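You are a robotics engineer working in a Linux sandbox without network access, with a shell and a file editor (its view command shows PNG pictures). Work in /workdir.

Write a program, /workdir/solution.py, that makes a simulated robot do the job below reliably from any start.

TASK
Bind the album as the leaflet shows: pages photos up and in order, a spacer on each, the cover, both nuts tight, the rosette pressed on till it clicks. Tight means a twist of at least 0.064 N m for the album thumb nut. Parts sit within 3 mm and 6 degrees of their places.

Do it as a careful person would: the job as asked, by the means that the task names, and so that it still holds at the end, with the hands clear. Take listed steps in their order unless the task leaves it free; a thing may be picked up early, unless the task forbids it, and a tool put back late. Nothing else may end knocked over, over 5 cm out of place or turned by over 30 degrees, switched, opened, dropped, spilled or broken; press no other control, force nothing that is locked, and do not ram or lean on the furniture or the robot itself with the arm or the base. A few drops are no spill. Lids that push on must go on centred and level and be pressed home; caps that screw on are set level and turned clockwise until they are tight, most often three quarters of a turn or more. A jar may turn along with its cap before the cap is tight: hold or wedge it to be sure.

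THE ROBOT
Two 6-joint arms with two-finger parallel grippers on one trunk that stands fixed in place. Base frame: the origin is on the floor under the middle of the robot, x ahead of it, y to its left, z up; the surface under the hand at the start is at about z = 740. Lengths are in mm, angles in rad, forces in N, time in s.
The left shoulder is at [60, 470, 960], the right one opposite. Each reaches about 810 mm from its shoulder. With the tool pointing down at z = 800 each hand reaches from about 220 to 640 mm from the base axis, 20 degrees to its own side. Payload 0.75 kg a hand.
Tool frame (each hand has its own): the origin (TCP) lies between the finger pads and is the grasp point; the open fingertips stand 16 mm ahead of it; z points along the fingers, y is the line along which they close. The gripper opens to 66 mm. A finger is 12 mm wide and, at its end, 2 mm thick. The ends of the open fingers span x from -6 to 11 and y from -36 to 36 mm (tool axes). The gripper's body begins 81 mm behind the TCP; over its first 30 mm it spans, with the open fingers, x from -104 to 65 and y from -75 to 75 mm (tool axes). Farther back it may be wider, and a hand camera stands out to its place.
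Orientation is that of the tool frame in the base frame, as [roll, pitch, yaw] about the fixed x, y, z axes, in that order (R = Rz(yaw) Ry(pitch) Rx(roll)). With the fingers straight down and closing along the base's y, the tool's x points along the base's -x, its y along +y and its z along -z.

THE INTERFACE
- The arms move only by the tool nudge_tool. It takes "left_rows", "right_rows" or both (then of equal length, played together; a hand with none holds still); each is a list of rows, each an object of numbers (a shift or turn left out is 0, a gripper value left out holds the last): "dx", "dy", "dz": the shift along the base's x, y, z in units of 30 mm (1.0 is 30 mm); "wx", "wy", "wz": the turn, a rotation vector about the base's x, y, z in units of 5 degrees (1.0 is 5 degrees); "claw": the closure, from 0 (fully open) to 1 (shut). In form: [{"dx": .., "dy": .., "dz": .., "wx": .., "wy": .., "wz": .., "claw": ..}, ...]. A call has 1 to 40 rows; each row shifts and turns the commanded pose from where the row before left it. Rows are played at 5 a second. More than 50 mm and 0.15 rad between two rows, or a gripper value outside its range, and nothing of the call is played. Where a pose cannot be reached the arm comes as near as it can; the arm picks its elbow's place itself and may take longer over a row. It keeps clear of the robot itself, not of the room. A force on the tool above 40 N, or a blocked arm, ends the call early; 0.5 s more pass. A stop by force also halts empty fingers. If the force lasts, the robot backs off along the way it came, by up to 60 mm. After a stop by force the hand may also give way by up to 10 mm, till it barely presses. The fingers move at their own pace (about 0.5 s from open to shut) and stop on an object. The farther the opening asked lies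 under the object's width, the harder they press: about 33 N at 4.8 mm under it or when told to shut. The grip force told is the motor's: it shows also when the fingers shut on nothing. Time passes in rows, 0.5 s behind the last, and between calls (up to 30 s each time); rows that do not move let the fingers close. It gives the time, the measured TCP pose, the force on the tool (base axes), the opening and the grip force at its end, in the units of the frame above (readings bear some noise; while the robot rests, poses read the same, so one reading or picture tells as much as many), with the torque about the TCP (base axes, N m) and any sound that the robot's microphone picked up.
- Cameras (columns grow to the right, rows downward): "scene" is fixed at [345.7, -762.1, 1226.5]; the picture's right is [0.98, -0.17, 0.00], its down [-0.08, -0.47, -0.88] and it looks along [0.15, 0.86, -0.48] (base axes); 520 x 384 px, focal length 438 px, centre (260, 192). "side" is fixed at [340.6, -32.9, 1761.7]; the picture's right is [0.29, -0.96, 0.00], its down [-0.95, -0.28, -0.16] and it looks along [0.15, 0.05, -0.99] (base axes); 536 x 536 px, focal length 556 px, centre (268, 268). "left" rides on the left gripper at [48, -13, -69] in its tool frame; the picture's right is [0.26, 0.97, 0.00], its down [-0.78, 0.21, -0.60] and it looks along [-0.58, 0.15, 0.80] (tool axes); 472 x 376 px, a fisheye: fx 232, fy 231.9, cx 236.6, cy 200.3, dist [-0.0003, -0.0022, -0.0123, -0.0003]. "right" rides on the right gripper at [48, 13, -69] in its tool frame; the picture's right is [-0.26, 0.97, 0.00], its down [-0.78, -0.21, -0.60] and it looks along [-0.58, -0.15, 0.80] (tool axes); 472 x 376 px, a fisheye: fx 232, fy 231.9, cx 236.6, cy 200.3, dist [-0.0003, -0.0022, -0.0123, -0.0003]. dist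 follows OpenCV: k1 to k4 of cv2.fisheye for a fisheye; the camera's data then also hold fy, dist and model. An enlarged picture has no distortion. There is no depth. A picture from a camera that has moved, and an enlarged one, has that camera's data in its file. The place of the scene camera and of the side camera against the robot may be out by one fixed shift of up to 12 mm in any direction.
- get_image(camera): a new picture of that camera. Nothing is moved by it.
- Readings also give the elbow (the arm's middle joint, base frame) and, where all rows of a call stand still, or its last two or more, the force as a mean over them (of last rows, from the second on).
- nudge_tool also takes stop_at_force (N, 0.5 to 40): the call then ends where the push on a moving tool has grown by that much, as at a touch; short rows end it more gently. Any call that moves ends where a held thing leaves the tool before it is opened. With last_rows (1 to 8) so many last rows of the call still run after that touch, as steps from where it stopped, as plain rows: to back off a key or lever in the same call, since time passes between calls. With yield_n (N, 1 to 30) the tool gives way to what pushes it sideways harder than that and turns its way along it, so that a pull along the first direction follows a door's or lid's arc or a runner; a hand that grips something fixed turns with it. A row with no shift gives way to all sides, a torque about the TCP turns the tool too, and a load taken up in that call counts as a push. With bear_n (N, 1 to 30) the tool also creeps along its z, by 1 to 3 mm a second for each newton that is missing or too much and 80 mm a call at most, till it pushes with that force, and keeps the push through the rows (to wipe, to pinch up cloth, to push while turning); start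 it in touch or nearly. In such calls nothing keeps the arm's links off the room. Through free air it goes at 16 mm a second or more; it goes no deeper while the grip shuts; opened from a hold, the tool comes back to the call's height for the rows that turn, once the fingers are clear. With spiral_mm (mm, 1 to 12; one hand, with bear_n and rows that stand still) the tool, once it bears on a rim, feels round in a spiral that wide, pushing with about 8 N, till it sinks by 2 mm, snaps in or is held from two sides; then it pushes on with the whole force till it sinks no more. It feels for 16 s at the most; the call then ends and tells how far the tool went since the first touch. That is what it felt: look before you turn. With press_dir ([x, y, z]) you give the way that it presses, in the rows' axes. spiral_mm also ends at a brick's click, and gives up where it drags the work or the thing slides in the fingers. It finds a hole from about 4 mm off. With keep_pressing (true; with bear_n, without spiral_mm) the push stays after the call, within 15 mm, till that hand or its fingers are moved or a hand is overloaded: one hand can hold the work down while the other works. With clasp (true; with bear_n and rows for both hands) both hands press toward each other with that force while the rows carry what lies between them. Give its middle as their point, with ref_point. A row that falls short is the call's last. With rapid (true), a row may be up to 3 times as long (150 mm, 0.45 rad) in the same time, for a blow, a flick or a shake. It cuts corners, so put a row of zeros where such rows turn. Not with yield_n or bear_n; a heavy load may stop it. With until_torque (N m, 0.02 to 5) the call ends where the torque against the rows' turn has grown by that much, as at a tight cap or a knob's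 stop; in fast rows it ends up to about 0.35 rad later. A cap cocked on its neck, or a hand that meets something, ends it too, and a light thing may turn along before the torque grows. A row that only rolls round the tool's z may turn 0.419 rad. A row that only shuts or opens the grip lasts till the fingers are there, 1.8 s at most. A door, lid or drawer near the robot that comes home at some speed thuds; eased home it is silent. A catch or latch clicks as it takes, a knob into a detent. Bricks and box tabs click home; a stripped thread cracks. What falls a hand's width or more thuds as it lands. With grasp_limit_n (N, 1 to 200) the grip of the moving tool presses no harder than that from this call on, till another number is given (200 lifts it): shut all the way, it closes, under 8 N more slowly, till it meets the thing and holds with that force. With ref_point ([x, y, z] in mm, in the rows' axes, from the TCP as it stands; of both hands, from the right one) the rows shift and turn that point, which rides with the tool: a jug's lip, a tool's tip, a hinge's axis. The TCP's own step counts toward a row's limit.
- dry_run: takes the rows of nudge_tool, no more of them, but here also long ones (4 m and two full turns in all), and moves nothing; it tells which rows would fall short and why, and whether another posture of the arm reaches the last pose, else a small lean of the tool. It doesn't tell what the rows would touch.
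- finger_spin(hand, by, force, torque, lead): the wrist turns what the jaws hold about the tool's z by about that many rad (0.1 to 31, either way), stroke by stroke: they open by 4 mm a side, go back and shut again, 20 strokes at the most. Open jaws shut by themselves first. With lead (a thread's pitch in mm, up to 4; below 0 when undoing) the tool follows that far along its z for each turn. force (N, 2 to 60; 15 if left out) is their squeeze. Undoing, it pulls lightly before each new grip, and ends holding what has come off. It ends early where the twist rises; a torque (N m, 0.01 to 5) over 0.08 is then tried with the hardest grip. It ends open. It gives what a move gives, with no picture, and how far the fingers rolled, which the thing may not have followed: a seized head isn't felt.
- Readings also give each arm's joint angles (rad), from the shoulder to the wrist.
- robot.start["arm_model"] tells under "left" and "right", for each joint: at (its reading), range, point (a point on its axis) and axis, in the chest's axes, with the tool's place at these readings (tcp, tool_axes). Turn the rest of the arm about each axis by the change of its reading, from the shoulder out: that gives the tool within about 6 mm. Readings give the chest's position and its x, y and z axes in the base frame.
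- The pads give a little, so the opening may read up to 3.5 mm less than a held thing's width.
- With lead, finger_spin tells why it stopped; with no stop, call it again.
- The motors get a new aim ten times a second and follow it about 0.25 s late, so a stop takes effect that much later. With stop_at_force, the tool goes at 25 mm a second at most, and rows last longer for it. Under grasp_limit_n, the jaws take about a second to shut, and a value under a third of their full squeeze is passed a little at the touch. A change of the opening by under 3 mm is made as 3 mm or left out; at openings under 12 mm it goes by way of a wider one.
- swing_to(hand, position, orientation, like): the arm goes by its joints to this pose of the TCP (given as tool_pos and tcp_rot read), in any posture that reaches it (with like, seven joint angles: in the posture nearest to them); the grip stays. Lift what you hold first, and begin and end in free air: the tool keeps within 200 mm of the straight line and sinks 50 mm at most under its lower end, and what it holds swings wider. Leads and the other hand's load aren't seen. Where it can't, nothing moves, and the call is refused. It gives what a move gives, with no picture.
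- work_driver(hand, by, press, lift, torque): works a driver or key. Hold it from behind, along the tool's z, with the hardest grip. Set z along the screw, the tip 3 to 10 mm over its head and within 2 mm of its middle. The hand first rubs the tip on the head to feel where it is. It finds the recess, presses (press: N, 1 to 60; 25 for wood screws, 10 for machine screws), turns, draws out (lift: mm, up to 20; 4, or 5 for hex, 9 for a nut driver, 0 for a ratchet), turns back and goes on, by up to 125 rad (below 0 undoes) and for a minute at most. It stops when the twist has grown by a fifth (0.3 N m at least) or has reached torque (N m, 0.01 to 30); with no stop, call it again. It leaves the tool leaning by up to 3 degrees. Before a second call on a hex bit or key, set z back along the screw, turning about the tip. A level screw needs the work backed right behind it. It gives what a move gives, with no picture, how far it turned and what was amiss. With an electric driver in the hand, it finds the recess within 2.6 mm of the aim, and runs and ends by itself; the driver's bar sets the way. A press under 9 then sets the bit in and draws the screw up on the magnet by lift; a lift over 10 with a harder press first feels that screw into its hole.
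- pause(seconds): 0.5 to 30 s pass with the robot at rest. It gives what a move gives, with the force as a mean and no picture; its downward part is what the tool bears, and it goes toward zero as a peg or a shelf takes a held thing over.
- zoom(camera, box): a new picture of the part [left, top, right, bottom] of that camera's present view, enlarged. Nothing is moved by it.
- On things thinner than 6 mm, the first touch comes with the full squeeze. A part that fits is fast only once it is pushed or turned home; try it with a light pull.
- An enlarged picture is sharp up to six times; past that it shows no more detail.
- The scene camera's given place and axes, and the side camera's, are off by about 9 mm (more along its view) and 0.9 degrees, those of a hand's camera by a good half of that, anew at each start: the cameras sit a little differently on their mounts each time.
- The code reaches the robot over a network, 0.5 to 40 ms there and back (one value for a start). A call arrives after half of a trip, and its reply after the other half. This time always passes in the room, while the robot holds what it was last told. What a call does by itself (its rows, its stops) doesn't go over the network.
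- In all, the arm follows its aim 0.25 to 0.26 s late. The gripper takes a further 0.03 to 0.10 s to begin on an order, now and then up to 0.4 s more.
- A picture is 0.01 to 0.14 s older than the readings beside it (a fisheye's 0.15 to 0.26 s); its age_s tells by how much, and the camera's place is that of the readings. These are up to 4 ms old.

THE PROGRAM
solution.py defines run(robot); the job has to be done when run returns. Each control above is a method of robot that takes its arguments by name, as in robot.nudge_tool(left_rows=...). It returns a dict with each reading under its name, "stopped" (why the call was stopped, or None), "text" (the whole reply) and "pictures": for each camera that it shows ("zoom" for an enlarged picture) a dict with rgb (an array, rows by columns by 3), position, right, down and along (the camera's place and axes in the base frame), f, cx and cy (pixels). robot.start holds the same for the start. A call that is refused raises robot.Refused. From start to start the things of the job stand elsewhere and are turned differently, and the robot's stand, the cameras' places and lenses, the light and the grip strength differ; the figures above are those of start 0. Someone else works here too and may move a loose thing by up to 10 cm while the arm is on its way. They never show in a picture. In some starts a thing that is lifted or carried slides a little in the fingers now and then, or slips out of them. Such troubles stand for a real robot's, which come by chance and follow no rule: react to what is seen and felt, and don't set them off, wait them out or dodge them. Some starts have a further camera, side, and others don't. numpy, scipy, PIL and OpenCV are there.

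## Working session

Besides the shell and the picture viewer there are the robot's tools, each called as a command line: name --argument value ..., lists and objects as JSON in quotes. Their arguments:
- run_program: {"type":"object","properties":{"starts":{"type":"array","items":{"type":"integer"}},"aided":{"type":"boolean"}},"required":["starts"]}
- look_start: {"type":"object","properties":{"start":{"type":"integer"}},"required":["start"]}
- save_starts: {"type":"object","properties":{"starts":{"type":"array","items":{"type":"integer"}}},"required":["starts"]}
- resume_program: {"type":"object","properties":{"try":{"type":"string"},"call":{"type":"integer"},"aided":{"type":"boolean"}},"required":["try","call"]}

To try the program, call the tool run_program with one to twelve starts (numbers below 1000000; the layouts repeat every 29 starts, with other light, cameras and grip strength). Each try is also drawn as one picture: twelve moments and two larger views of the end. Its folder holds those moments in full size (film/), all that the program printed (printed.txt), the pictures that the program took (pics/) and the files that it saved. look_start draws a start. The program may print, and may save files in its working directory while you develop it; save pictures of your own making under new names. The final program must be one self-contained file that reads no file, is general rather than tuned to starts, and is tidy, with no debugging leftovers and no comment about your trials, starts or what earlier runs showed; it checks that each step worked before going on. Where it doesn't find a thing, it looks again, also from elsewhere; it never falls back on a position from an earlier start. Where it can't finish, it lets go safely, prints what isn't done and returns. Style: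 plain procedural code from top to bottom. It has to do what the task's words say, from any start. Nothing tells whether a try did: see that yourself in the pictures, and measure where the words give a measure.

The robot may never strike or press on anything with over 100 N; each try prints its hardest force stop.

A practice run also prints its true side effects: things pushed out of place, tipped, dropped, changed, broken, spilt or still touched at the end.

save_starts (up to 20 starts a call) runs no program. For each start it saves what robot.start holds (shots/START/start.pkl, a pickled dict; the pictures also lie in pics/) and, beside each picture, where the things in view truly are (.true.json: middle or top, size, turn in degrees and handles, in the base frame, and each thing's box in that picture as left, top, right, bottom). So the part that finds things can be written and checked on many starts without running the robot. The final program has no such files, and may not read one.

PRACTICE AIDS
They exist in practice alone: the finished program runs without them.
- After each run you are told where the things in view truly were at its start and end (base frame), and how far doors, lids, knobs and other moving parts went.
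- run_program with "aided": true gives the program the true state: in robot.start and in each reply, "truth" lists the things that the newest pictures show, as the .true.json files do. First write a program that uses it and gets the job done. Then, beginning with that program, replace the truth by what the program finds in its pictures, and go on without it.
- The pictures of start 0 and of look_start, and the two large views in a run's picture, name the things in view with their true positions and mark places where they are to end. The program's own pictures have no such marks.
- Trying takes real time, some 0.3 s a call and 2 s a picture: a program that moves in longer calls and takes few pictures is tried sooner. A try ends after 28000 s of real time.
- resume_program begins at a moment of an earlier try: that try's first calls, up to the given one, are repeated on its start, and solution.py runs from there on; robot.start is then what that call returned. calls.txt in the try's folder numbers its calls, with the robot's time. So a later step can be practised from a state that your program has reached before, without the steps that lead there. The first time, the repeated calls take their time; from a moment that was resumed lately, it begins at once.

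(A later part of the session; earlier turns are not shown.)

View /workdir/v/a.png

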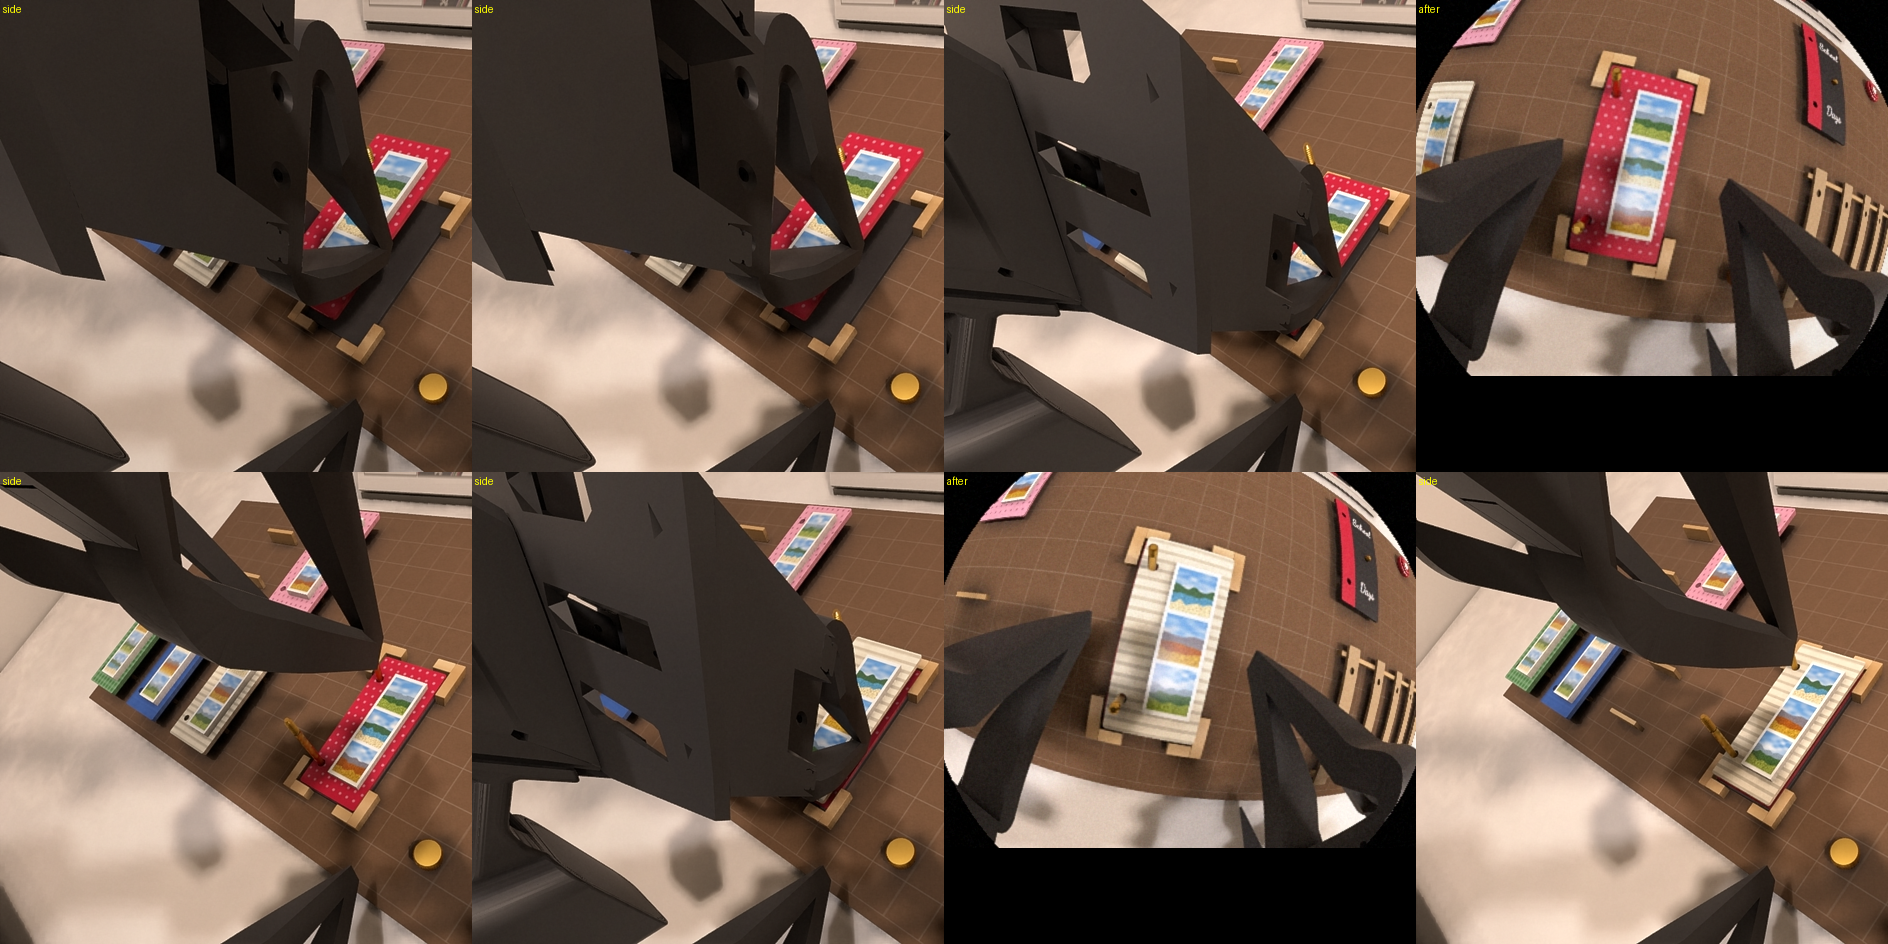

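```bash
cd /workdir && ls -la && cat a_core.py
```

```text
total 252
drwxr-xr-x  8 agent agent  4096 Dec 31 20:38 .
drwxr-xr-x 22 root  root   4096 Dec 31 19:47 ..
drwxr-xr-x  2 agent agent  4096 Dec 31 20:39 __pycache__
-rw-r--r--  1 agent agent 22975 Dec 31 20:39 a_core.py
-rw-r--r--  1 agent agent  1824 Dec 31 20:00 base0.py
-rwxr-xr-x  1 agent agent    77 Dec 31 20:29 build.sh
-rw-r--r--  1 agent agent  1018 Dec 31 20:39 dbg.py
-rw-r--r--  1 agent agent  1943 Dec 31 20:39 exp.py
-rw-r--r--  1 agent agent  1542 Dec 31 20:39 exp0.py
-rw-r--r--  1 agent agent  1446 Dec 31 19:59 kin.py
-rw-r--r--  1 agent agent   237 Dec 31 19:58 m.py
-rw-r--r--  1 agent agent   714 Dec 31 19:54 mont.py
drwxr-xr-x  2 agent agent  4096 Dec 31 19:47 pics
-rw-r--r--  1 agent agent  1214 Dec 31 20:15 plot.py
-rw-r--r--  1 agent agent   661 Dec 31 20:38 rr.py
drwxr-xr-x 17 agent agent  4096 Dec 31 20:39 runs
drwxr-xr-x 33 agent agent  4096 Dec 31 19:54 shots
-rw-r--r--  1 agent agent 27478 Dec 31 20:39 solution.py
drwxr-xr-x  3 agent agent  4096 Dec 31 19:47 start0
-rw-r--r--  1 agent agent   558 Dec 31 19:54 summ.py
-rw-r--r--  1 agent agent   703 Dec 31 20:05 t1.py
-rw-r--r--  1 agent agent   560 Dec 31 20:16 t10.py
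-rw-r--r--  1 agent agent   444 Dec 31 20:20 t11.py
-rw-r--r--  1 agent agent   579 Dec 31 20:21 t12.py
-rw-r--r--  1 agent agent   517 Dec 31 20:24 t13.py
-rw-r--r--  1 agent agent  2367 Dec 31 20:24 t14.py
-rw-r--r--  1 agent agent  1501 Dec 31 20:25 t15.py
-rw-r--r--  1 agent agent   754 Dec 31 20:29 t16.py
-rw-r--r--  1 agent agent   615 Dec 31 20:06 t2.py
-rw-r--r--  1 agent agent 44883 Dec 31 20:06 t3.pkl
-rw-r--r--  1 agent agent  1099 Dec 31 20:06 t3.py
-rw-r--r--  1 agent agent   749 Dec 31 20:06 t4.py
-rw-r--r--  1 agent agent  1062 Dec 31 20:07 t5.py
-rw-r--r--  1 agent agent   788 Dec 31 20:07 t6.py
-rw-r--r--  1 agent agent   464 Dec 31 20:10 t7.py
-rw-r--r--  1 agent agent  1257 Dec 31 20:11 t8.py
-rw-r--r--  1 agent agent   727 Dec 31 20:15 t9.py
drwxr-xr-x  2 agent agent  4096 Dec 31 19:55 v
-rw-r--r--  1 agent agent   962 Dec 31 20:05 vis0.py
-rw-r--r--  1 agent agent  3682 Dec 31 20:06 vis1.py
-rw-r--r--  1 agent agent   611 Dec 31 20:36 vv.py
from types import SimpleNamespace

import cv2
import numpy as np
from scipy import ndimage, optimize
from scipy.spatial.transform import Rotation

BOARD_HALF = np.array([160.0, 380.0])
BOARD_HEIGHT = 746.0
TABLE = -6.0
GRID = 25.4
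BROWN = np.array([115.0, 83.0, 56.0])
UP = np.array([0.0, 0.0, 1.0])
TURNING = [0, 1, 3, 4, 5, 6]

world = SimpleNamespace(robot=None, arms={})


class Trouble(Exception):
    """Something that the program cannot put right."""


# ---------------------------------------------------------------- geometry

def rot(vector):
    return cv2.Rodrigues(np.array(vector, float))[0]


def frame(axes, place):
    pose = np.eye(4)
    pose[:3, :3], pose[:3, 3] = axes, place
    return pose


def flat(x, y, z, yaw=0.0):
    return frame(rot([0, 0, yaw]), [x, y, z])


def inv(pose):
    return frame(pose[:3, :3].T, -pose[:3, :3].T @ pose[:3, 3])


def apply(pose, points):
    return np.asarray(points, float) @ pose[:3, :3].T + pose[:3, 3]


def gap(start, end):
    """Shift and rotation vector that lead from one pose to another."""
    return np.r_[end[:3, 3] - start[:3, 3], Rotation.from_matrix(end[:3, :3] @ start[:3, :3].T).as_rotvec()]


def shifted(pose, step):
    return frame(rot(step[3:]) @ pose[:3, :3], pose[:3, 3] + step[:3])


def raised(pose, height):
    return frame(pose[:3, :3], pose[:3, 3] + height * UP)


def heading(pose):
    return np.arctan2(pose[1, 0], pose[0, 0])


def wrap(angle):
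    return (angle + np.pi) % (2 * np.pi) - np.pi


def leaning(place, yaw, lean):
    """Tool pose with the fingers pointing down and, by lean degrees, toward yaw; the camera is on top."""
    return frame(rot([0, 0, yaw]) @ rot([0, -np.radians(lean), 0]) @ np.diag([1.0, -1.0, -1.0]), place)


def angle_about(axis, u, v):
    return np.arctan2(np.linalg.det([axis, u, v]), u @ v - (axis @ u) * (axis @ v))


# -------------------------------------------------------------- kinematics

def forward(arm, q):
    pose = np.eye(4)
    for axis, point, turn in zip(arm.axes, arm.points, q - arm.at):
        axes = rot(axis * turn)
        pose = pose @ frame(axes, point - axes @ point)
    return pose @ arm.home


def inverse(arm, pose):
    """Joint angles for a pose as the motors read it, elbow up; the arm stretches toward what is too far."""
    axes, (shoulder, elbow, wrist) = arm.axes, arm.points[[1, 2, 4]]
    motion = pose @ inv(arm.home)
    goal, upper, fore = apply(motion, wrist) - shoulder, shoulder - elbow, wrist - elbow
    bend = angle_about(axes[2], fore, upper)
    cosine = (upper @ upper + fore @ fore - goal @ goal) / 2 / np.linalg.norm(upper) / np.linalg.norm(fore)
    d = np.zeros(6)
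    d[2] = bend - np.sign(bend) * np.arccos(np.clip(cosine, -1, 1))
    d[0] = angle_about(axes[0], wrist - shoulder, goal)
    d[1] = angle_about(axes[1], rot(axes[2] * d[2]) @ fore - upper, goal @ rot(axes[0] * d[0]))
    rest = (rot(axes[0] * d[0]) @ rot(axes[1] * d[1]) @ rot(axes[2] * d[2])).T @ motion[:3, :3]
    bend = angle_about(axes[4], axes[5], axes[3])
    d[4] = bend - np.sign(bend) * np.arccos(np.clip(axes[3] @ rest @ axes[5], -1, 1))
    d[3] = angle_about(axes[3], rot(axes[4] * d[4]) @ axes[5], rest @ axes[5])
    d[5] = angle_about(axes[5], axes[4], (rot(axes[3] * d[3]) @ rot(axes[4] * d[4])).T @ rest @ axes[4])
    return wrap(arm.at + d)


def tip_pose(arm, q=None, calib=None):
    """True pose of the point between the fingertips, in the board's frame."""
    q, calib = arm.q if q is None else q, arm.calib if calib is None else calib
    return frame(rot(calib[3:6]), calib[:3]) @ forward(arm, q + calib[6:12]) @ flat(*calib[12:])


def joints_for(arm, tip):
    calib = arm.calib
    return inverse(arm, inv(frame(rot(calib[3:6]), calib[:3])) @ tip @ flat(*-calib[12:])) - calib[6:12]


def read_pose(reply, name):
    return frame(Rotation.from_euler('xyz', reply[name + '_tcp_rot']).as_matrix(), reply[name + '_tool_pos'])


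def note(reply):
    """Takes both arms' state from a reply; joint and tool readings are merged."""
    for name, arm in world.arms.items():
        q = np.array(reply[name + '_joint angles'])[TURNING]
        pose, weight = forward(arm, q), np.repeat([1 / 0.2, 1 / 0.0007], 3)
        slope = np.array([gap(pose, forward(arm, q + 1e-3 * e)) * weight / 1e-3 for e in np.eye(6)])
        arm.q = q + np.linalg.solve(slope @ slope.T + np.eye(6) / 0.0007 ** 2,
                                    slope @ (gap(pose, read_pose(reply, name)) * weight))
        arm.opening = reply[name + '_opening']
    return reply


def make_arm(start, name):
    model = start['arm_model'][name]
    chest = frame(np.array(start['chest axes']).T, start['chest position'])
    axes = np.array(model['axis'])[TURNING] @ chest[:3, :3].T
    tool = Rotation.from_matrix(np.array(model['tool_axes']).T).as_matrix()
    return SimpleNamespace(
        name=name, side=1 if name == 'left' else -1, axes=axes / np.linalg.norm(axes, axis=1)[:, None],
        points=apply(chest, np.array(model['point'])[TURNING]), at=np.array(model['at'])[TURNING],
        limits=np.array(model['range'])[TURNING], home=chest @ frame(tool, model['tcp']),
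        calib=np.r_[0, 0, -BOARD_HEIGHT, np.zeros(9), 1, 0, 14.5],
        spread=np.diag(np.r_[60, 60, 5, 0.004, 0.004, 0.1, [0.03] * 6, 2, 1, 2] ** 2),
        band=np.array([2.5, 15, 8, 3, 3, 3]) / 1000, sag=np.array([0, 23, 10, 0, 0, 0]) / 1000, sags=[],
        q=None, aim=None, opening=None, mount=None, seen_at=None, gain=np.ones(3))


# ------------------------------------------------------------------ motion

def play(arm, aims, **options):
    """Sends the motors through a list of joint aims, one a row."""
    rows, pose = [], forward(arm, arm.aim)
    for aim in aims:
        step, pose = gap(pose, forward(arm, aim)), forward(arm, aim)
        rows.append(dict(zip(('dx', 'dy', 'dz', 'wx', 'wy', 'wz'),
                             np.r_[step[:3] / 30, np.degrees(step[3:]) / 5].tolist())))
    for first in range(0, len(rows), 40):
        reply = note(world.robot.nudge_tool(**{arm.name + '_rows': rows[first:first + 40]}, **options))
        arm.aim = aims[min(first + 39, len(aims) - 1)]
        if reply['stopped']:
            print('STOPPED', reply['stopped'])
    return reply


def spaced(arm, aims, pace, ease=False):
    """Joint aims along a path of aims, a row's worth (pace, in mm) apart."""
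    poses = [forward(arm, aim) for aim in aims]
    steps = [gap(a, b) for a, b in zip(poses, poses[1:])]
    length = [max(np.linalg.norm(s[:3]) / pace, np.linalg.norm(s[3:]) / 0.09, abs(d).max() / 0.16, 1e-6)
              for s, d in zip(steps, np.diff(aims, axis=0))]
    marks = np.r_[0, np.cumsum(length)]
    share = np.linspace(0, 1, int(marks[-1] * (1.5 if ease else 1)) + 2)[1:]
    if ease:
        share = share * share * (3 - 2 * share)
    return list(np.array([np.interp(share * marks[-1], marks, joint) for joint in np.transpose(aims)]).T)


def sag_near(arm, q):
    """How far the joints hang from their aims, as last felt in the most similar posture."""
    if not arm.sags:
        return arm.sag
    return min(reversed(arm.sags), key=lambda s: round(np.linalg.norm((s[0] - q)[:3]) / 0.15))[1]


def swing(arm, q):
    """Goes to a posture through free air; this also makes the motors' aim known."""
    pose = forward(arm, q)
    note(world.robot.swing_to(hand=arm.name, position=pose[:3, 3].tolist(), like=np.insert(q, 2, 0).tolist(),
                              orientation=Rotation.from_matrix(pose[:3, :3]).as_euler('xyz').tolist()))
    arm.aim = q


def rise(arm, height, pace=15):
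    """Lifts the tool straight up to a height."""
    here = tip_pose(arm)
    if here[2, 3] > height - 1:
        return
    path = [joints_for(arm, raised(here, h)) for h in np.linspace(0, height - here[2, 3], 6)]
    way = np.sign(path[-1] - path[0])
    way[[0, 2]] = 0, -1
    aims = [q - sag_near(arm, q) + way * arm.band for q in path]
    play(arm, [aims[0]] + spaced(arm, aims, pace, ease=True))


def crossing(arm, end):
    """Aims that lead by the joints to a posture, with the tool never under the line to it."""
    heights = np.linspace(tip_pose(arm)[2, 3], tip_pose(arm, end)[2, 3], 12)
    aims = [arm.aim]
    for q, height in zip(np.linspace(arm.q, end, 12)[1:], heights[1:]):
        for _ in range(2):
            z = tip_pose(arm, q)[2, 3]
            q[1] += 0.01 * (height - z) / (tip_pose(arm, q + [0, 0.01, 0, 0, 0, 0])[2, 3] - z)
        aims.append(q - sag_near(arm, q) - arm.band * [0, 1, 1, 0, 0, 0])
    return aims


def approach(arm, goal, drop, cross=False, learn=True):
    """Comes down on a pose from drop mm above it, so that every joint's friction lies on a known side."""
    end, top = joints_for(arm, goal), joints_for(arm, raised(goal, drop))
    way = np.where(end >= top, 1, -1)
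    way[[0, 2]] = 1
    top = end - way * np.maximum(way * (end - top), 0.004)
    sag = sag_near(arm, end)
    lead = (crossing(arm, top) if cross else [arm.aim]) + [top - sag - way * arm.band]
    slack = way * arm.band - sag
    aims = spaced(arm, lead, 30, ease=cross) + [lead[-1], top + slack]
    play(arm, aims + spaced(arm, [top + slack, end + slack], min(drop / 3, 12), ease=True) + [end + slack])
    if learn:
        arm.sags.append((arm.q, arm.q - arm.aim + way * arm.band))
    arm.way = way
    return gap(tip_pose(arm), goal)


def travel(arm, goal, height):
    """Rises to a safe height, crosses over and comes down on a pose."""
    rise(arm, height)
    return approach(arm, goal, max(height - goal[2, 3], 10), cross=True)


def grip(arm, opening, limit=200):
    claw = float(np.clip(1 - opening / 66, 0, 1))
    return note(world.robot.nudge_tool(**{arm.name + '_rows': [{'claw': claw}, {}]}, grasp_limit_n=limit))


def feel_friction(arm):
    """Measures each joint's dead band by coming to one posture from both sides."""
    middle, ends = arm.aim, []
    swing_by = np.array([12, 55, 35, 15, 15, 15]) / 1000 * [1, 1, -1, 1, 1, 1]
    for way in (1, -1):
        far = middle - way * swing_by
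        play(arm, spaced(arm, [arm.aim, far], 25) + spaced(arm, [far, middle], 10, ease=True) + [middle])
        ends.append(arm.q - middle)
    arm.band = np.clip(abs(ends[1] - ends[0]) / 2, 0.001, 0.03)
    arm.sags.append((arm.q, (ends[0] + ends[1]) / 2))


# ----------------------------------------------------------------- cameras

def given_pose(picture):
    axes = np.array([picture['right'], picture['down'], picture['along']]).T
    return frame(Rotation.from_matrix(axes).as_matrix(), picture['position'])


def project(picture, points):
    """Pixels of points given in the camera's frame."""
    off_axis = np.hypot(points[..., 0], points[..., 1]) + 1e-9
    angle = np.arctan2(off_axis, points[..., 2])
    if 'dist' in picture:
        radius = angle * np.polyval(np.r_[picture['dist'][::-1], 1], angle ** 2)
    else:
        radius = np.tan(angle)
    scale = np.where(angle < 1.06, radius, 50) / off_axis
    return np.stack([picture['f'] * scale * points[..., 0] + picture['cx'] - 0.5,
                     picture.get('fy', picture['f']) * scale * points[..., 1] + picture['cy'] - 0.5], -1)


def rays(picture, pixels):
    """Directions, in the camera's frame, of fisheye pixels."""
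    plane = (pixels + 0.5 - [picture['cx'], picture['cy']]) / [picture['f'], picture['fy']]
    radius = np.linalg.norm(plane, axis=-1, keepdims=True) + 1e-9
    angle = radius
    for _ in range(4):
        angle = radius / np.polyval(np.r_[picture['dist'][::-1], 1], angle ** 2)
    return np.concatenate([plane / radius * np.sin(angle), np.cos(angle)], -1)


def sample(image, picture, pose, points):
    """Image values at points of a thing whose pose in the camera's frame is given; NaN out of view."""
    pixels = project(picture, apply(pose, points)).astype(np.float32).reshape(len(points), -1, 2)
    values = cv2.remap(image, pixels[..., 0], pixels[..., 1], cv2.INTER_CUBIC,
                       borderMode=cv2.BORDER_CONSTANT, borderValue=[np.nan] * 4)
    return values.reshape(points.shape[:-1] + image.shape[2:])


def profiles(image, picture, pose, points, along, across, offsets, width):
    """Image values on short lines across an edge, each averaged along the edge."""
    spots = (points[:, None, None] + across[:, None, None] * offsets[:, None, None]
             + along[:, None, None] * np.linspace(-width, width, 7)[:, None])
    return sample(image, picture, pose, spots).mean(2)


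def peaks(scores, offsets):
    """Place and height of each row's highest peak; no height where it lies at the row's end."""
    scores = np.nan_to_num(scores)
    index, rows = np.clip(scores.argmax(1), 1, len(offsets) - 2), np.arange(len(scores))
    a, b, c = scores[rows, index - 1], scores[rows, index], scores[rows, index + 1]
    shift = np.clip(0.5 * (a - c) / np.minimum(a - 2 * b + c, -1e-9), -1, 1)
    return offsets[index] + shift * (offsets[1] - offsets[0]), b * (b >= a) * (b >= c)


def fit_lines(picture, pose_of, prior, spread, guess, points, along, found, noise):
    """Adjusts parameters till a model's edges pass through the points found on them.

    Returns the parameters, their covariance and each point's miss in pixels."""
    pixels = project(picture, apply(pose_of(guess), found))
    weight, steps = np.linalg.inv(spread), np.sqrt(np.diag(spread)) * 1e-3
    for _ in range(5):
        pose = pose_of(guess)
        model = project(picture, apply(pose, points))
        normal = (project(picture, apply(pose, points + 0.3 * along)) - model)[:, ::-1] * [1, -1]
        normal /= np.linalg.norm(normal, axis=1, keepdims=True) + 1e-9
        miss = ((pixels - model) * normal).sum(1)
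        slope = np.array([((project(picture, apply(pose_of(guess + step), points)) - model) * normal).sum(1)
                          for step in np.diag(steps)]) / steps[:, None]
        scale = max(noise, 1.5 * np.median(abs(miss)))
        trust = slope / (scale * (1 + (miss / scale) ** 2)) ** 2
        information = trust @ slope.T + weight
        guess = guess + np.linalg.solve(information, trust @ miss + weight @ (prior - guess))
    return guess, np.linalg.inv(information), miss


def segments(*lines):
    """Points, about so many mm apart, and directions along (start, end, spacing) lines."""
    points, along = [], []
    for start, end, spacing in lines:
        run = np.subtract(end, start, dtype=float)
        count = max(1, round(np.linalg.norm(run) / spacing))
        points += [start + run * (k + 0.5) / count for k in range(count)]
        along += [run / np.linalg.norm(run)] * count
    return np.array(points), np.array(along)


# ------------------------------------------------------------- calibration

def calibrate_mount(arm):
    """Finds where the hand's camera sits, from the open fingers' outline against the bare table."""
    picture = world.robot.zoom(camera=arm.name, box=[120, 80, 360, 272])['pictures']['zoom']
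    nominal = inv(forward(arm, arm.q) @ flat(*arm.calib[12:])) @ given_pose(picture)
    lines = []
    for side in (1, -1):
        a, b, c, d, e = (np.array([[11.0, 12.3, -27.4], [4.9, 1.45, 0], [4.9, 0.15, 0], [-4.9, 0.05, 0],
                                   [-14.2, 2.55, -27.4]]) + [0, arm.opening / 2, 0]) * [1, side, 1]
        lines += [(*pair[::side], 1.5) for pair in ((a, b), (c, d), (d, e))]
    points, along = segments(*lines)
    grey = picture['rgb'].astype(np.float32).mean(2)
    grey /= np.percentile(grey, 75)
    across = np.cross(points - nominal[:3, 3], along)
    across /= np.linalg.norm(across, axis=1, keepdims=True)
    shifts = np.mgrid[-16:17:2, -16:17:2, -16:17:2].reshape(3, -1).T
    outside, inside = (sample(np.minimum(grey, 0.6), picture, inv(nominal), points + across * d - shifts[:, None])
                       for d in (1.2, -1.2))
    shift = np.r_[shifts[np.nan_to_num(outside - inside).sum(1).argmax()], 0, 0, 0]
    spread = np.diag(np.repeat([6.0, 0.008], 3) ** 2)
    for reach in (3, 1.5, 1):
        offsets = np.linspace(-reach, reach, 31)
        values = profiles(grey, picture, inv(shifted(nominal, shift)), points, along, across, offsets, 0.4)
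        offset, height = peaks(np.gradient(values, axis=1), offsets)
        ok = height > 0.02
        if ok.sum() < 30:
            return False
        shift, _, miss = fit_lines(picture, lambda s: inv(shifted(nominal, s)), np.zeros(6), spread, shift,
                                   points[ok], along[ok], (points + across * offset[:, None])[ok], 0.5)
    arm.mount = shifted(nominal, shift)
    print('mount', arm.name, shift.round(3), (abs(miss) < 1).sum(), len(points), np.median(abs(miss)))
    return (abs(miss) < 1).sum() > 0.7 * len(points)


def board_in_camera(arm, calib=None):
    return inv(tip_pose(arm, calib=calib) @ arm.mount)


def find_board(arm):
    """From high up, fits the board's outline; the board's frame is then the frame of all poses."""
    picture = world.robot.get_image(camera=arm.name)['pictures'][arm.name]
    rgb = cv2.GaussianBlur(picture['rgb'].astype(np.float32), (0, 0), 0.8) + 1
    bright = rgb.min(2)
    rgb /= np.median(rgb[(bright > np.percentile(bright, 75)) & (bright < np.percentile(bright, 92))], axis=0)
    red, green, blue = rgb.transpose(2, 0, 1)
    brown = (red > 1.12 * green) & (red < 1.7 * green) & (green > 1.1 * blue) & (green < 1.8 * blue) & (red > 0.2)
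    labels, count = ndimage.label(ndimage.binary_opening(brown, iterations=2))
    if not count:
        return False
    board = labels == np.bincount(labels[brown & (labels > 0)]).argmax()
    rim = ndimage.binary_dilation(board) & ~ndimage.binary_fill_holes(board)
    hull = cv2.fillConvexPoly(np.zeros(rim.shape, np.uint8), cv2.convexHull(cv2.findNonZero(board.astype(np.uint8))), 1)
    rim &= ndimage.maximum_filter(blue * (hull == 0), 7) > 0.5
    if rim.sum() < 200:
        return False
    directions = rays(picture, np.argwhere(rim)[:, ::-1])

    def on_board(calib):
        camera = inv(board_in_camera(arm, calib))
        ways = directions @ camera[:3, :3].T
        return camera[:2, 3] - ways[:, :2] * camera[2, 3] / np.minimum(ways[:, 2:], -0.1)

    start, sigma = arm.calib.copy(), np.sqrt(np.diag(arm.spread))
    corners = cv2.boxPoints(cv2.minAreaRect(on_board(start).astype(np.float32)))
    short = min(corners[1] - corners[0], corners[2] - corners[1], key=np.linalg.norm)
    base = inv(flat(*corners.mean(0), 0, np.arctan(short[1] / short[0]))) @ frame(rot(start[3:6]), start[:3])
    start[:6] = gap(np.eye(4), base)
    fit = optimize.least_squares(
        lambda d: np.r_[(abs(on_board(start + d * sigma)) - BOARD_HALF).max(1) / 3, d], np.zeros(15), loss='soft_l1')
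    arm.calib = start + fit.x * sigma
    print('board', arm.name, rim.sum(), np.median(abs(fit.fun)), arm.calib.round(3))
    if not locate(arm, picture).locked:
        return False
    print('rim', np.percentile(abs((abs(on_board(arm.calib)) - BOARD_HALF).max(1)), [50, 75, 90]))
    return np.percentile(abs((abs(on_board(arm.calib)) - BOARD_HALF).max(1)), 88) < 10


def grid_lines():
    lines = [([i * GRID, (j + 0.1) * GRID, 0], [i * GRID, (j + 0.9) * GRID, 0], 10)
             for i in range(-6, 7) for j in range(-14, 14)]
    lines += [([(i + 0.1) * GRID, j * GRID, 0], [(i + 0.9) * GRID, j * GRID, 0], 10)
              for i in range(-6, 6) for j in range(-14, 15)]
    return segments(*lines)


GRID_POINTS, GRID_ALONG = grid_lines()


def locate(arm, picture):
    """Corrects the arm's calibration by the grid on the board; gives the picture with its true pose."""
    rgb = picture['rgb'].astype(np.float32)
    soft = cv2.GaussianBlur(rgb, (0, 0), 0.8) + 1
    pose = board_in_camera(arm)
    colours = sample(soft, picture, pose, GRID_POINTS + np.cross(UP, GRID_ALONG) * 8)
    red, green, blue = (colours * arm.gain).T
    brownish = (red > 1.1 * green) & (red < 1.75 * green) & (green > 1.1 * blue) & (red > 45) & (red < 190)
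    if brownish.sum() > 60:
        arm.gain = BROWN / np.median(colours[brownish], axis=0)
    ratio = np.log(soft * arm.gain / BROWN)
    level = ratio.mean(2)
    bare = (abs(ratio - level[..., None]).max(2) < 0.13) & (level > -0.8) & (level < 0.4)
    ridges = np.clip(cv2.GaussianBlur(level, (0, 0), 0.3) - cv2.GaussianBlur(level, (0, 0), 2.2), -0.1, 0.1)
    ridges = (ridges * ndimage.binary_erosion(bare, iterations=2)).astype(np.float32)
    moved = 0 if arm.seen_at is None else np.linalg.norm(arm.q - arm.seen_at)
    spread = arm.spread + np.diag(np.r_[0.2, 0.2, 0.1, 0, 0, 0.0005, [0.0005 + 0.004 * moved] * 6, 0, 0, 0] ** 2)
    across = np.cross(UP, GRID_ALONG)
    pixels = project(picture, apply(pose, GRID_POINTS))
    sharp = np.linalg.norm(project(picture, apply(pose, GRID_POINTS + across)) - pixels, axis=1) > 0.45
    shown = sharp & (pixels > 3).all(1) & (pixels < np.array(rgb.shape[1::-1]) - 4).all(1)
    points, along, across = GRID_POINTS[shown], GRID_ALONG[shown], across[shown]
    calib, locked = arm.calib, False
    for reach in (12, 6, 3, 1.5) if len(points) > 30 else ():
        offsets = np.linspace(-reach, reach, int(reach * 6) + 5)
        offset, height = peaks(profiles(ridges, picture, board_in_camera(arm, calib), points, along, across,
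                                        offsets, 3), offsets)
        ok, locked = height > 0.006, False
        if ok.sum() < 30:
            break
        calib, after, miss = fit_lines(picture, lambda c: board_in_camera(arm, c), arm.calib, spread, calib,
                                       points[ok], along[ok], (points + across * offset[:, None])[ok], 0.4)
        good = abs(miss) < 0.4
        locked = good.mean() > 0.6 and abs(along[ok][good, :2]).sum(0).min() > 12
    if locked:
        print('  locate', arm.name, good.sum(), good.mean().round(2), np.median(abs(miss)).round(2), (gap(tip_pose(arm), tip_pose(arm, calib=calib)) * [1, 1, 1, 1000, 1000, 1000]).round(1))
        arm.calib, arm.spread, arm.seen_at = calib, after, arm.q
    else:
        print('  NOLOCK', arm.name)
    return SimpleNamespace(picture=picture, rgb=(rgb * arm.gain).astype(np.float32), board=board_in_camera(arm),
                           tip=tip_pose(arm), locked=locked, opening=arm.opening)


def look(arm):
    return locate(arm, world.robot.get_image(camera=arm.name)['pictures'][arm.name])


def set_up(arm):
    """Turns the hand camera-side up and calibrates it on the fingers and on the board."""
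    for x, y in ((270, 190), (230, 280), (250, 110)):
        swing(arm, joints_for(arm, leaning([x, arm.side * y, 110], 0, 30)))
        grip(arm, 66)
        if calibrate_mount(arm):
            break
    else:
        raise Trouble('the fingers of the %s hand could not be made out' % arm.name)
    base = arm.calib
    for x, y in ((420, 100), (380, 180), (470, 40)):
        arm.calib = base
        swing(arm, joints_for(arm, leaning([x, arm.side * y, 190], 0, 33)))
        note(world.robot.pause(seconds=0.5))
        if find_board(arm):
            return feel_friction(arm)
    raise Trouble('the board could not be found')
```

```bash
cd /workdir && cat dbg.py build.sh exp0.py exp.py rr.py vv.py mont.py
```

```text
import pickle, time, traceback
np.set_printoptions(suppress=True, linewidth=200, precision=2)
REC = []


class Proxy:
    def __init__(s, robot):
        s.r = robot; s.start = robot.start; s.Refused = robot.Refused; s.n = 0

    def __getattr__(s, k):
        f = getattr(s.r, k)
        def g(**kw):
            r = f(**kw); s.n += 1
            REC.append((k, kw, r))
            t = r.get('text', '')
            if r.get('stopped') or r.get('sound') or 'sound' in t or 'short' in t or 'heard' in t:
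                print('   [call %d %s] %s' % (s.n, k, ' | '.join(l for l in t.split('\n') if not l.startswith(('left_', 'right_', 'chest', 'clock')))[:400]))
            return r
        return g


_run = run
def run(robot):
    t0 = time.time()
    p = Proxy(robot)
    try:
        _run(p)
    except Exception:
        print(traceback.format_exc())
    print('calls', p.n, 'real', round(time.time() - t0))
    pickle.dump(dict(start=robot.start, rec=REC, extra=globals().get('EXTRA')), open('rec.pkl', 'wb'))
#!/bin/bash
cat "$@" dbg.py > solution.py; python3 -m py_compile solution.py

EXTRA=[]
K=np.array([1,1,1,1000,1000,1000])
def begin(robot):
    world.robot=robot
    for n in('left','right'): world.arms[n]=make_arm(robot.start,n)
    note(robot.start)
    world.tr=robot.start['truth']
    world.B=[t for t in world.tr if 'board' in t['name']][0]['centre']
    for arm in world.arms.values():
        set_up(arm);travel(arm,leaning([-200,arm.side*200,110],0,25),110);look(arm)
def pos(name): return [np.array(t['centre'])-[world.B[0],world.B[1],746] for t in world.tr if name in t['name']]
def zoom_at(arm,p,half,tag):
    v=inv(tip_pose(arm)@arm.mount)
    pic=world.robot.start['pictures'][arm.name]
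    u=project(pic,apply(v,p));u=np.clip(u,half,[472-half,376-half]);b=[u[0]-half,u[1]-half,u[0]+half,u[1]+half]
    r=world.robot.zoom(camera=arm.name,box=[int(x) for x in b])
    EXTRA.append((tag,arm.name,SimpleNamespace(picture=r['pictures']['zoom'],board=v,rgb=r['pictures']['zoom']['rgb'].astype(np.float32),tip=tip_pose(arm))))
    return r
def truth(r,name): return [(t['centre'],t['yaw'],t['tilt'],t['foot_top_z']) for t in r['truth'] if name in t['name']]
def sink(arm,goal,pace=4,tries=3):
    for k in range(tries):
        here=tip_pose(arm)
        if k and here[2,3]-goal[2,3]<0.8:break
        path=[joints_for(arm,shifted(here,gap(here,goal)*s)) for s in np.linspace(0,1,4)]
        aims=[arm.aim+q-path[0] for q in path]
        aims=spaced(arm,aims,pace,ease=True)
        r=play(arm,aims+aims[-1:]*2)
        print('    sink',(gap(tip_pose(arm),goal)*K).round(1),r[arm.name+'_force'])
    return r
def run(robot):
    begin(robot);L,R=world.arms['left'],world.arms['right']
    A=pos('back')[0]
    G=leaning([A[0]-70,A[1]-90,30],np.radians(45),48);print(joints_for(R,G))
    travel(R,G,90);look(R)
    for name,limit,errs,seat in(('red album',10,[(0,0),(-2,0)],3),('cream',200,[(0,3),(0,2),(2,0),(0,-2),(1,1)],5)):
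        p=pos(name)[0];P=flat(p[0],p[1],7)
        hold=leaning([-5,0,-0.5],0,34)
        travel(L,raised(P@hold,45),70);EXTRA.append(('hover','left',look(L)))
        print(approach(L,raised(P@hold,14),8)*K*1)
        sink(L,P@hold);print('at grasp',gap(tip_pose(L),P@hold)*K*1)
        r=grip(L,0,limit);print('grip',r['left_opening'],r['left_grasp_force'],r['left_force'])
        v=look(L);EXTRA.append(('gripped','left',v))
        hold=inv(P)@tip_pose(L);hold[1,3]=0
        hold=shifted(hold,[0,0,0,0,0,-heading(hold)]);print(hold)
        T=flat(A[0],A[1],38)
        travel(L,raised(T@hold,14)@flat(0,14,0),70);EXTRA.append(('over','left',look(L)))
        zoom_at(L,[A[0]+40,A[1]+20,38],40,'post');zoom_at(L,[A[0]-40,A[1]+20,38],40,'post')
        for ex,ey in errs:
            G=flat(ex,ey,0)@T@hold
            for k in range(4):
                e=approach(L,raised(G,5),8)
                if abs(e[:2]).max()<.6:break
            EXTRA.append(('above','left',look(L)));print('above',ex,ey,gap(tip_pose(L),raised(G,5))*K*1)
            r=sink(L,raised(G,-7),3,2);print('in',gap(tip_pose(L),raised(G,-7))*K*1,r['left_force'],r['left_opening'])
            EXTRA.append(('in','left',look(L)))
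            r=zoom_at(R,[A[0],A[1]+10,30],110,'side');print(truth(r,name))
            if (ex,ey)!=errs[-1]: rise(L,55)
        r=sink(L,raised(G,seat+4.5-38));print('down',gap(tip_pose(L),raised(G,seat+4.5-38))*K*1,r['left_force'])
        zoom_at(R,[A[0],A[1]+10,20],110,'side')
        grip(L,66);rise(L,55);EXTRA.append(('after','left',look(L)))
        r=zoom_at(R,[A[0],A[1]+10,20],110,'side');print(truth(r,name))
import sys,pickle,numpy as np
D=pickle.load(open(sys.argv[1]+'/rec.pkl','rb'));a,b=int(sys.argv[2]),int(sys.argv[3])
for i,(k,kw,r) in list(enumerate(D['rec'],1))[a-1:b]:
    h='left' if 'left_rows' in kw or kw.get('hand')=='left' or kw.get('camera')=='left' else 'right'
    rows=kw.get(h+'_rows')
    if rows: print(i,k,h,len(rows),r['clock'],'sum',[round(sum(x.get(c,0) for x in rows)*30,1) for c in('dx','dy','dz')],r[h+'_tool_pos'],r[h+'_force'],r[h+'_torque'],r[h+'_opening'],r[h+'_grasp_force'],r['stopped'] or '')
    elif 'pictures' in r and r['pictures']: print(i,k,h,list(r['pictures'].values())[0]['position'])
    else: print(i,k,h,r.get('clock'))
from a_core import *
from mont import *
np.set_printoptions(suppress=True,linewidth=200,precision=2)
def rect(v,pose,hx,hy,res=.25,ticks=True):
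    xs=np.arange(hx,-hx-1e-6,-res);ys=np.arange(hy,-hy-1e-6,-res)
    P=np.stack(np.broadcast_arrays(xs[:,None],ys[None,:],0.),-1)
    I=np.nan_to_num(sample(v.rgb,v.picture,v.board@pose,P)).clip(0,255).astype(np.uint8)
    if ticks:
        for x in range(-int(hx)//10*10,int(hx)+1,10):
            for y in range(-int(hy)//10*10,int(hy)+1,10):
                cv2.circle(I,(int((hy-y)/res),int((hx-x)/res)),1,(0,255,255) if x or y else (255,0,255),-1)
    return I
import pickle,sys,numpy as np
from PIL import Image,ImageDraw
def mont(ims,cols,name,labels=None):
    w=max(i.shape[1] for i in ims);h=max(i.shape[0] for i in ims)
    rows=(len(ims)+cols-1)//cols
    M=Image.new('RGB',(w*cols,h*rows))
    for k,i in enumerate(ims):
        M.paste(Image.fromarray(np.ascontiguousarray(i).astype(np.uint8)),((k%cols)*w,(k//cols)*h))
        if labels: ImageDraw.Draw(M).text(((k%cols)*w+3,(k//cols)*h+3),str(labels[k]),fill=(255,255,0))
    M.save(name)
if __name__=='__main__':
    D=[pickle.load(open(f'shots/{s}/start.pkl','rb')) for s in range(31)]
    for a in (0,12):
        mont([d['pictures']['scene']['rgb'] for d in D[a:a+12]],3,f'v/scene{a}.png',list(range(a,a+12)))
```

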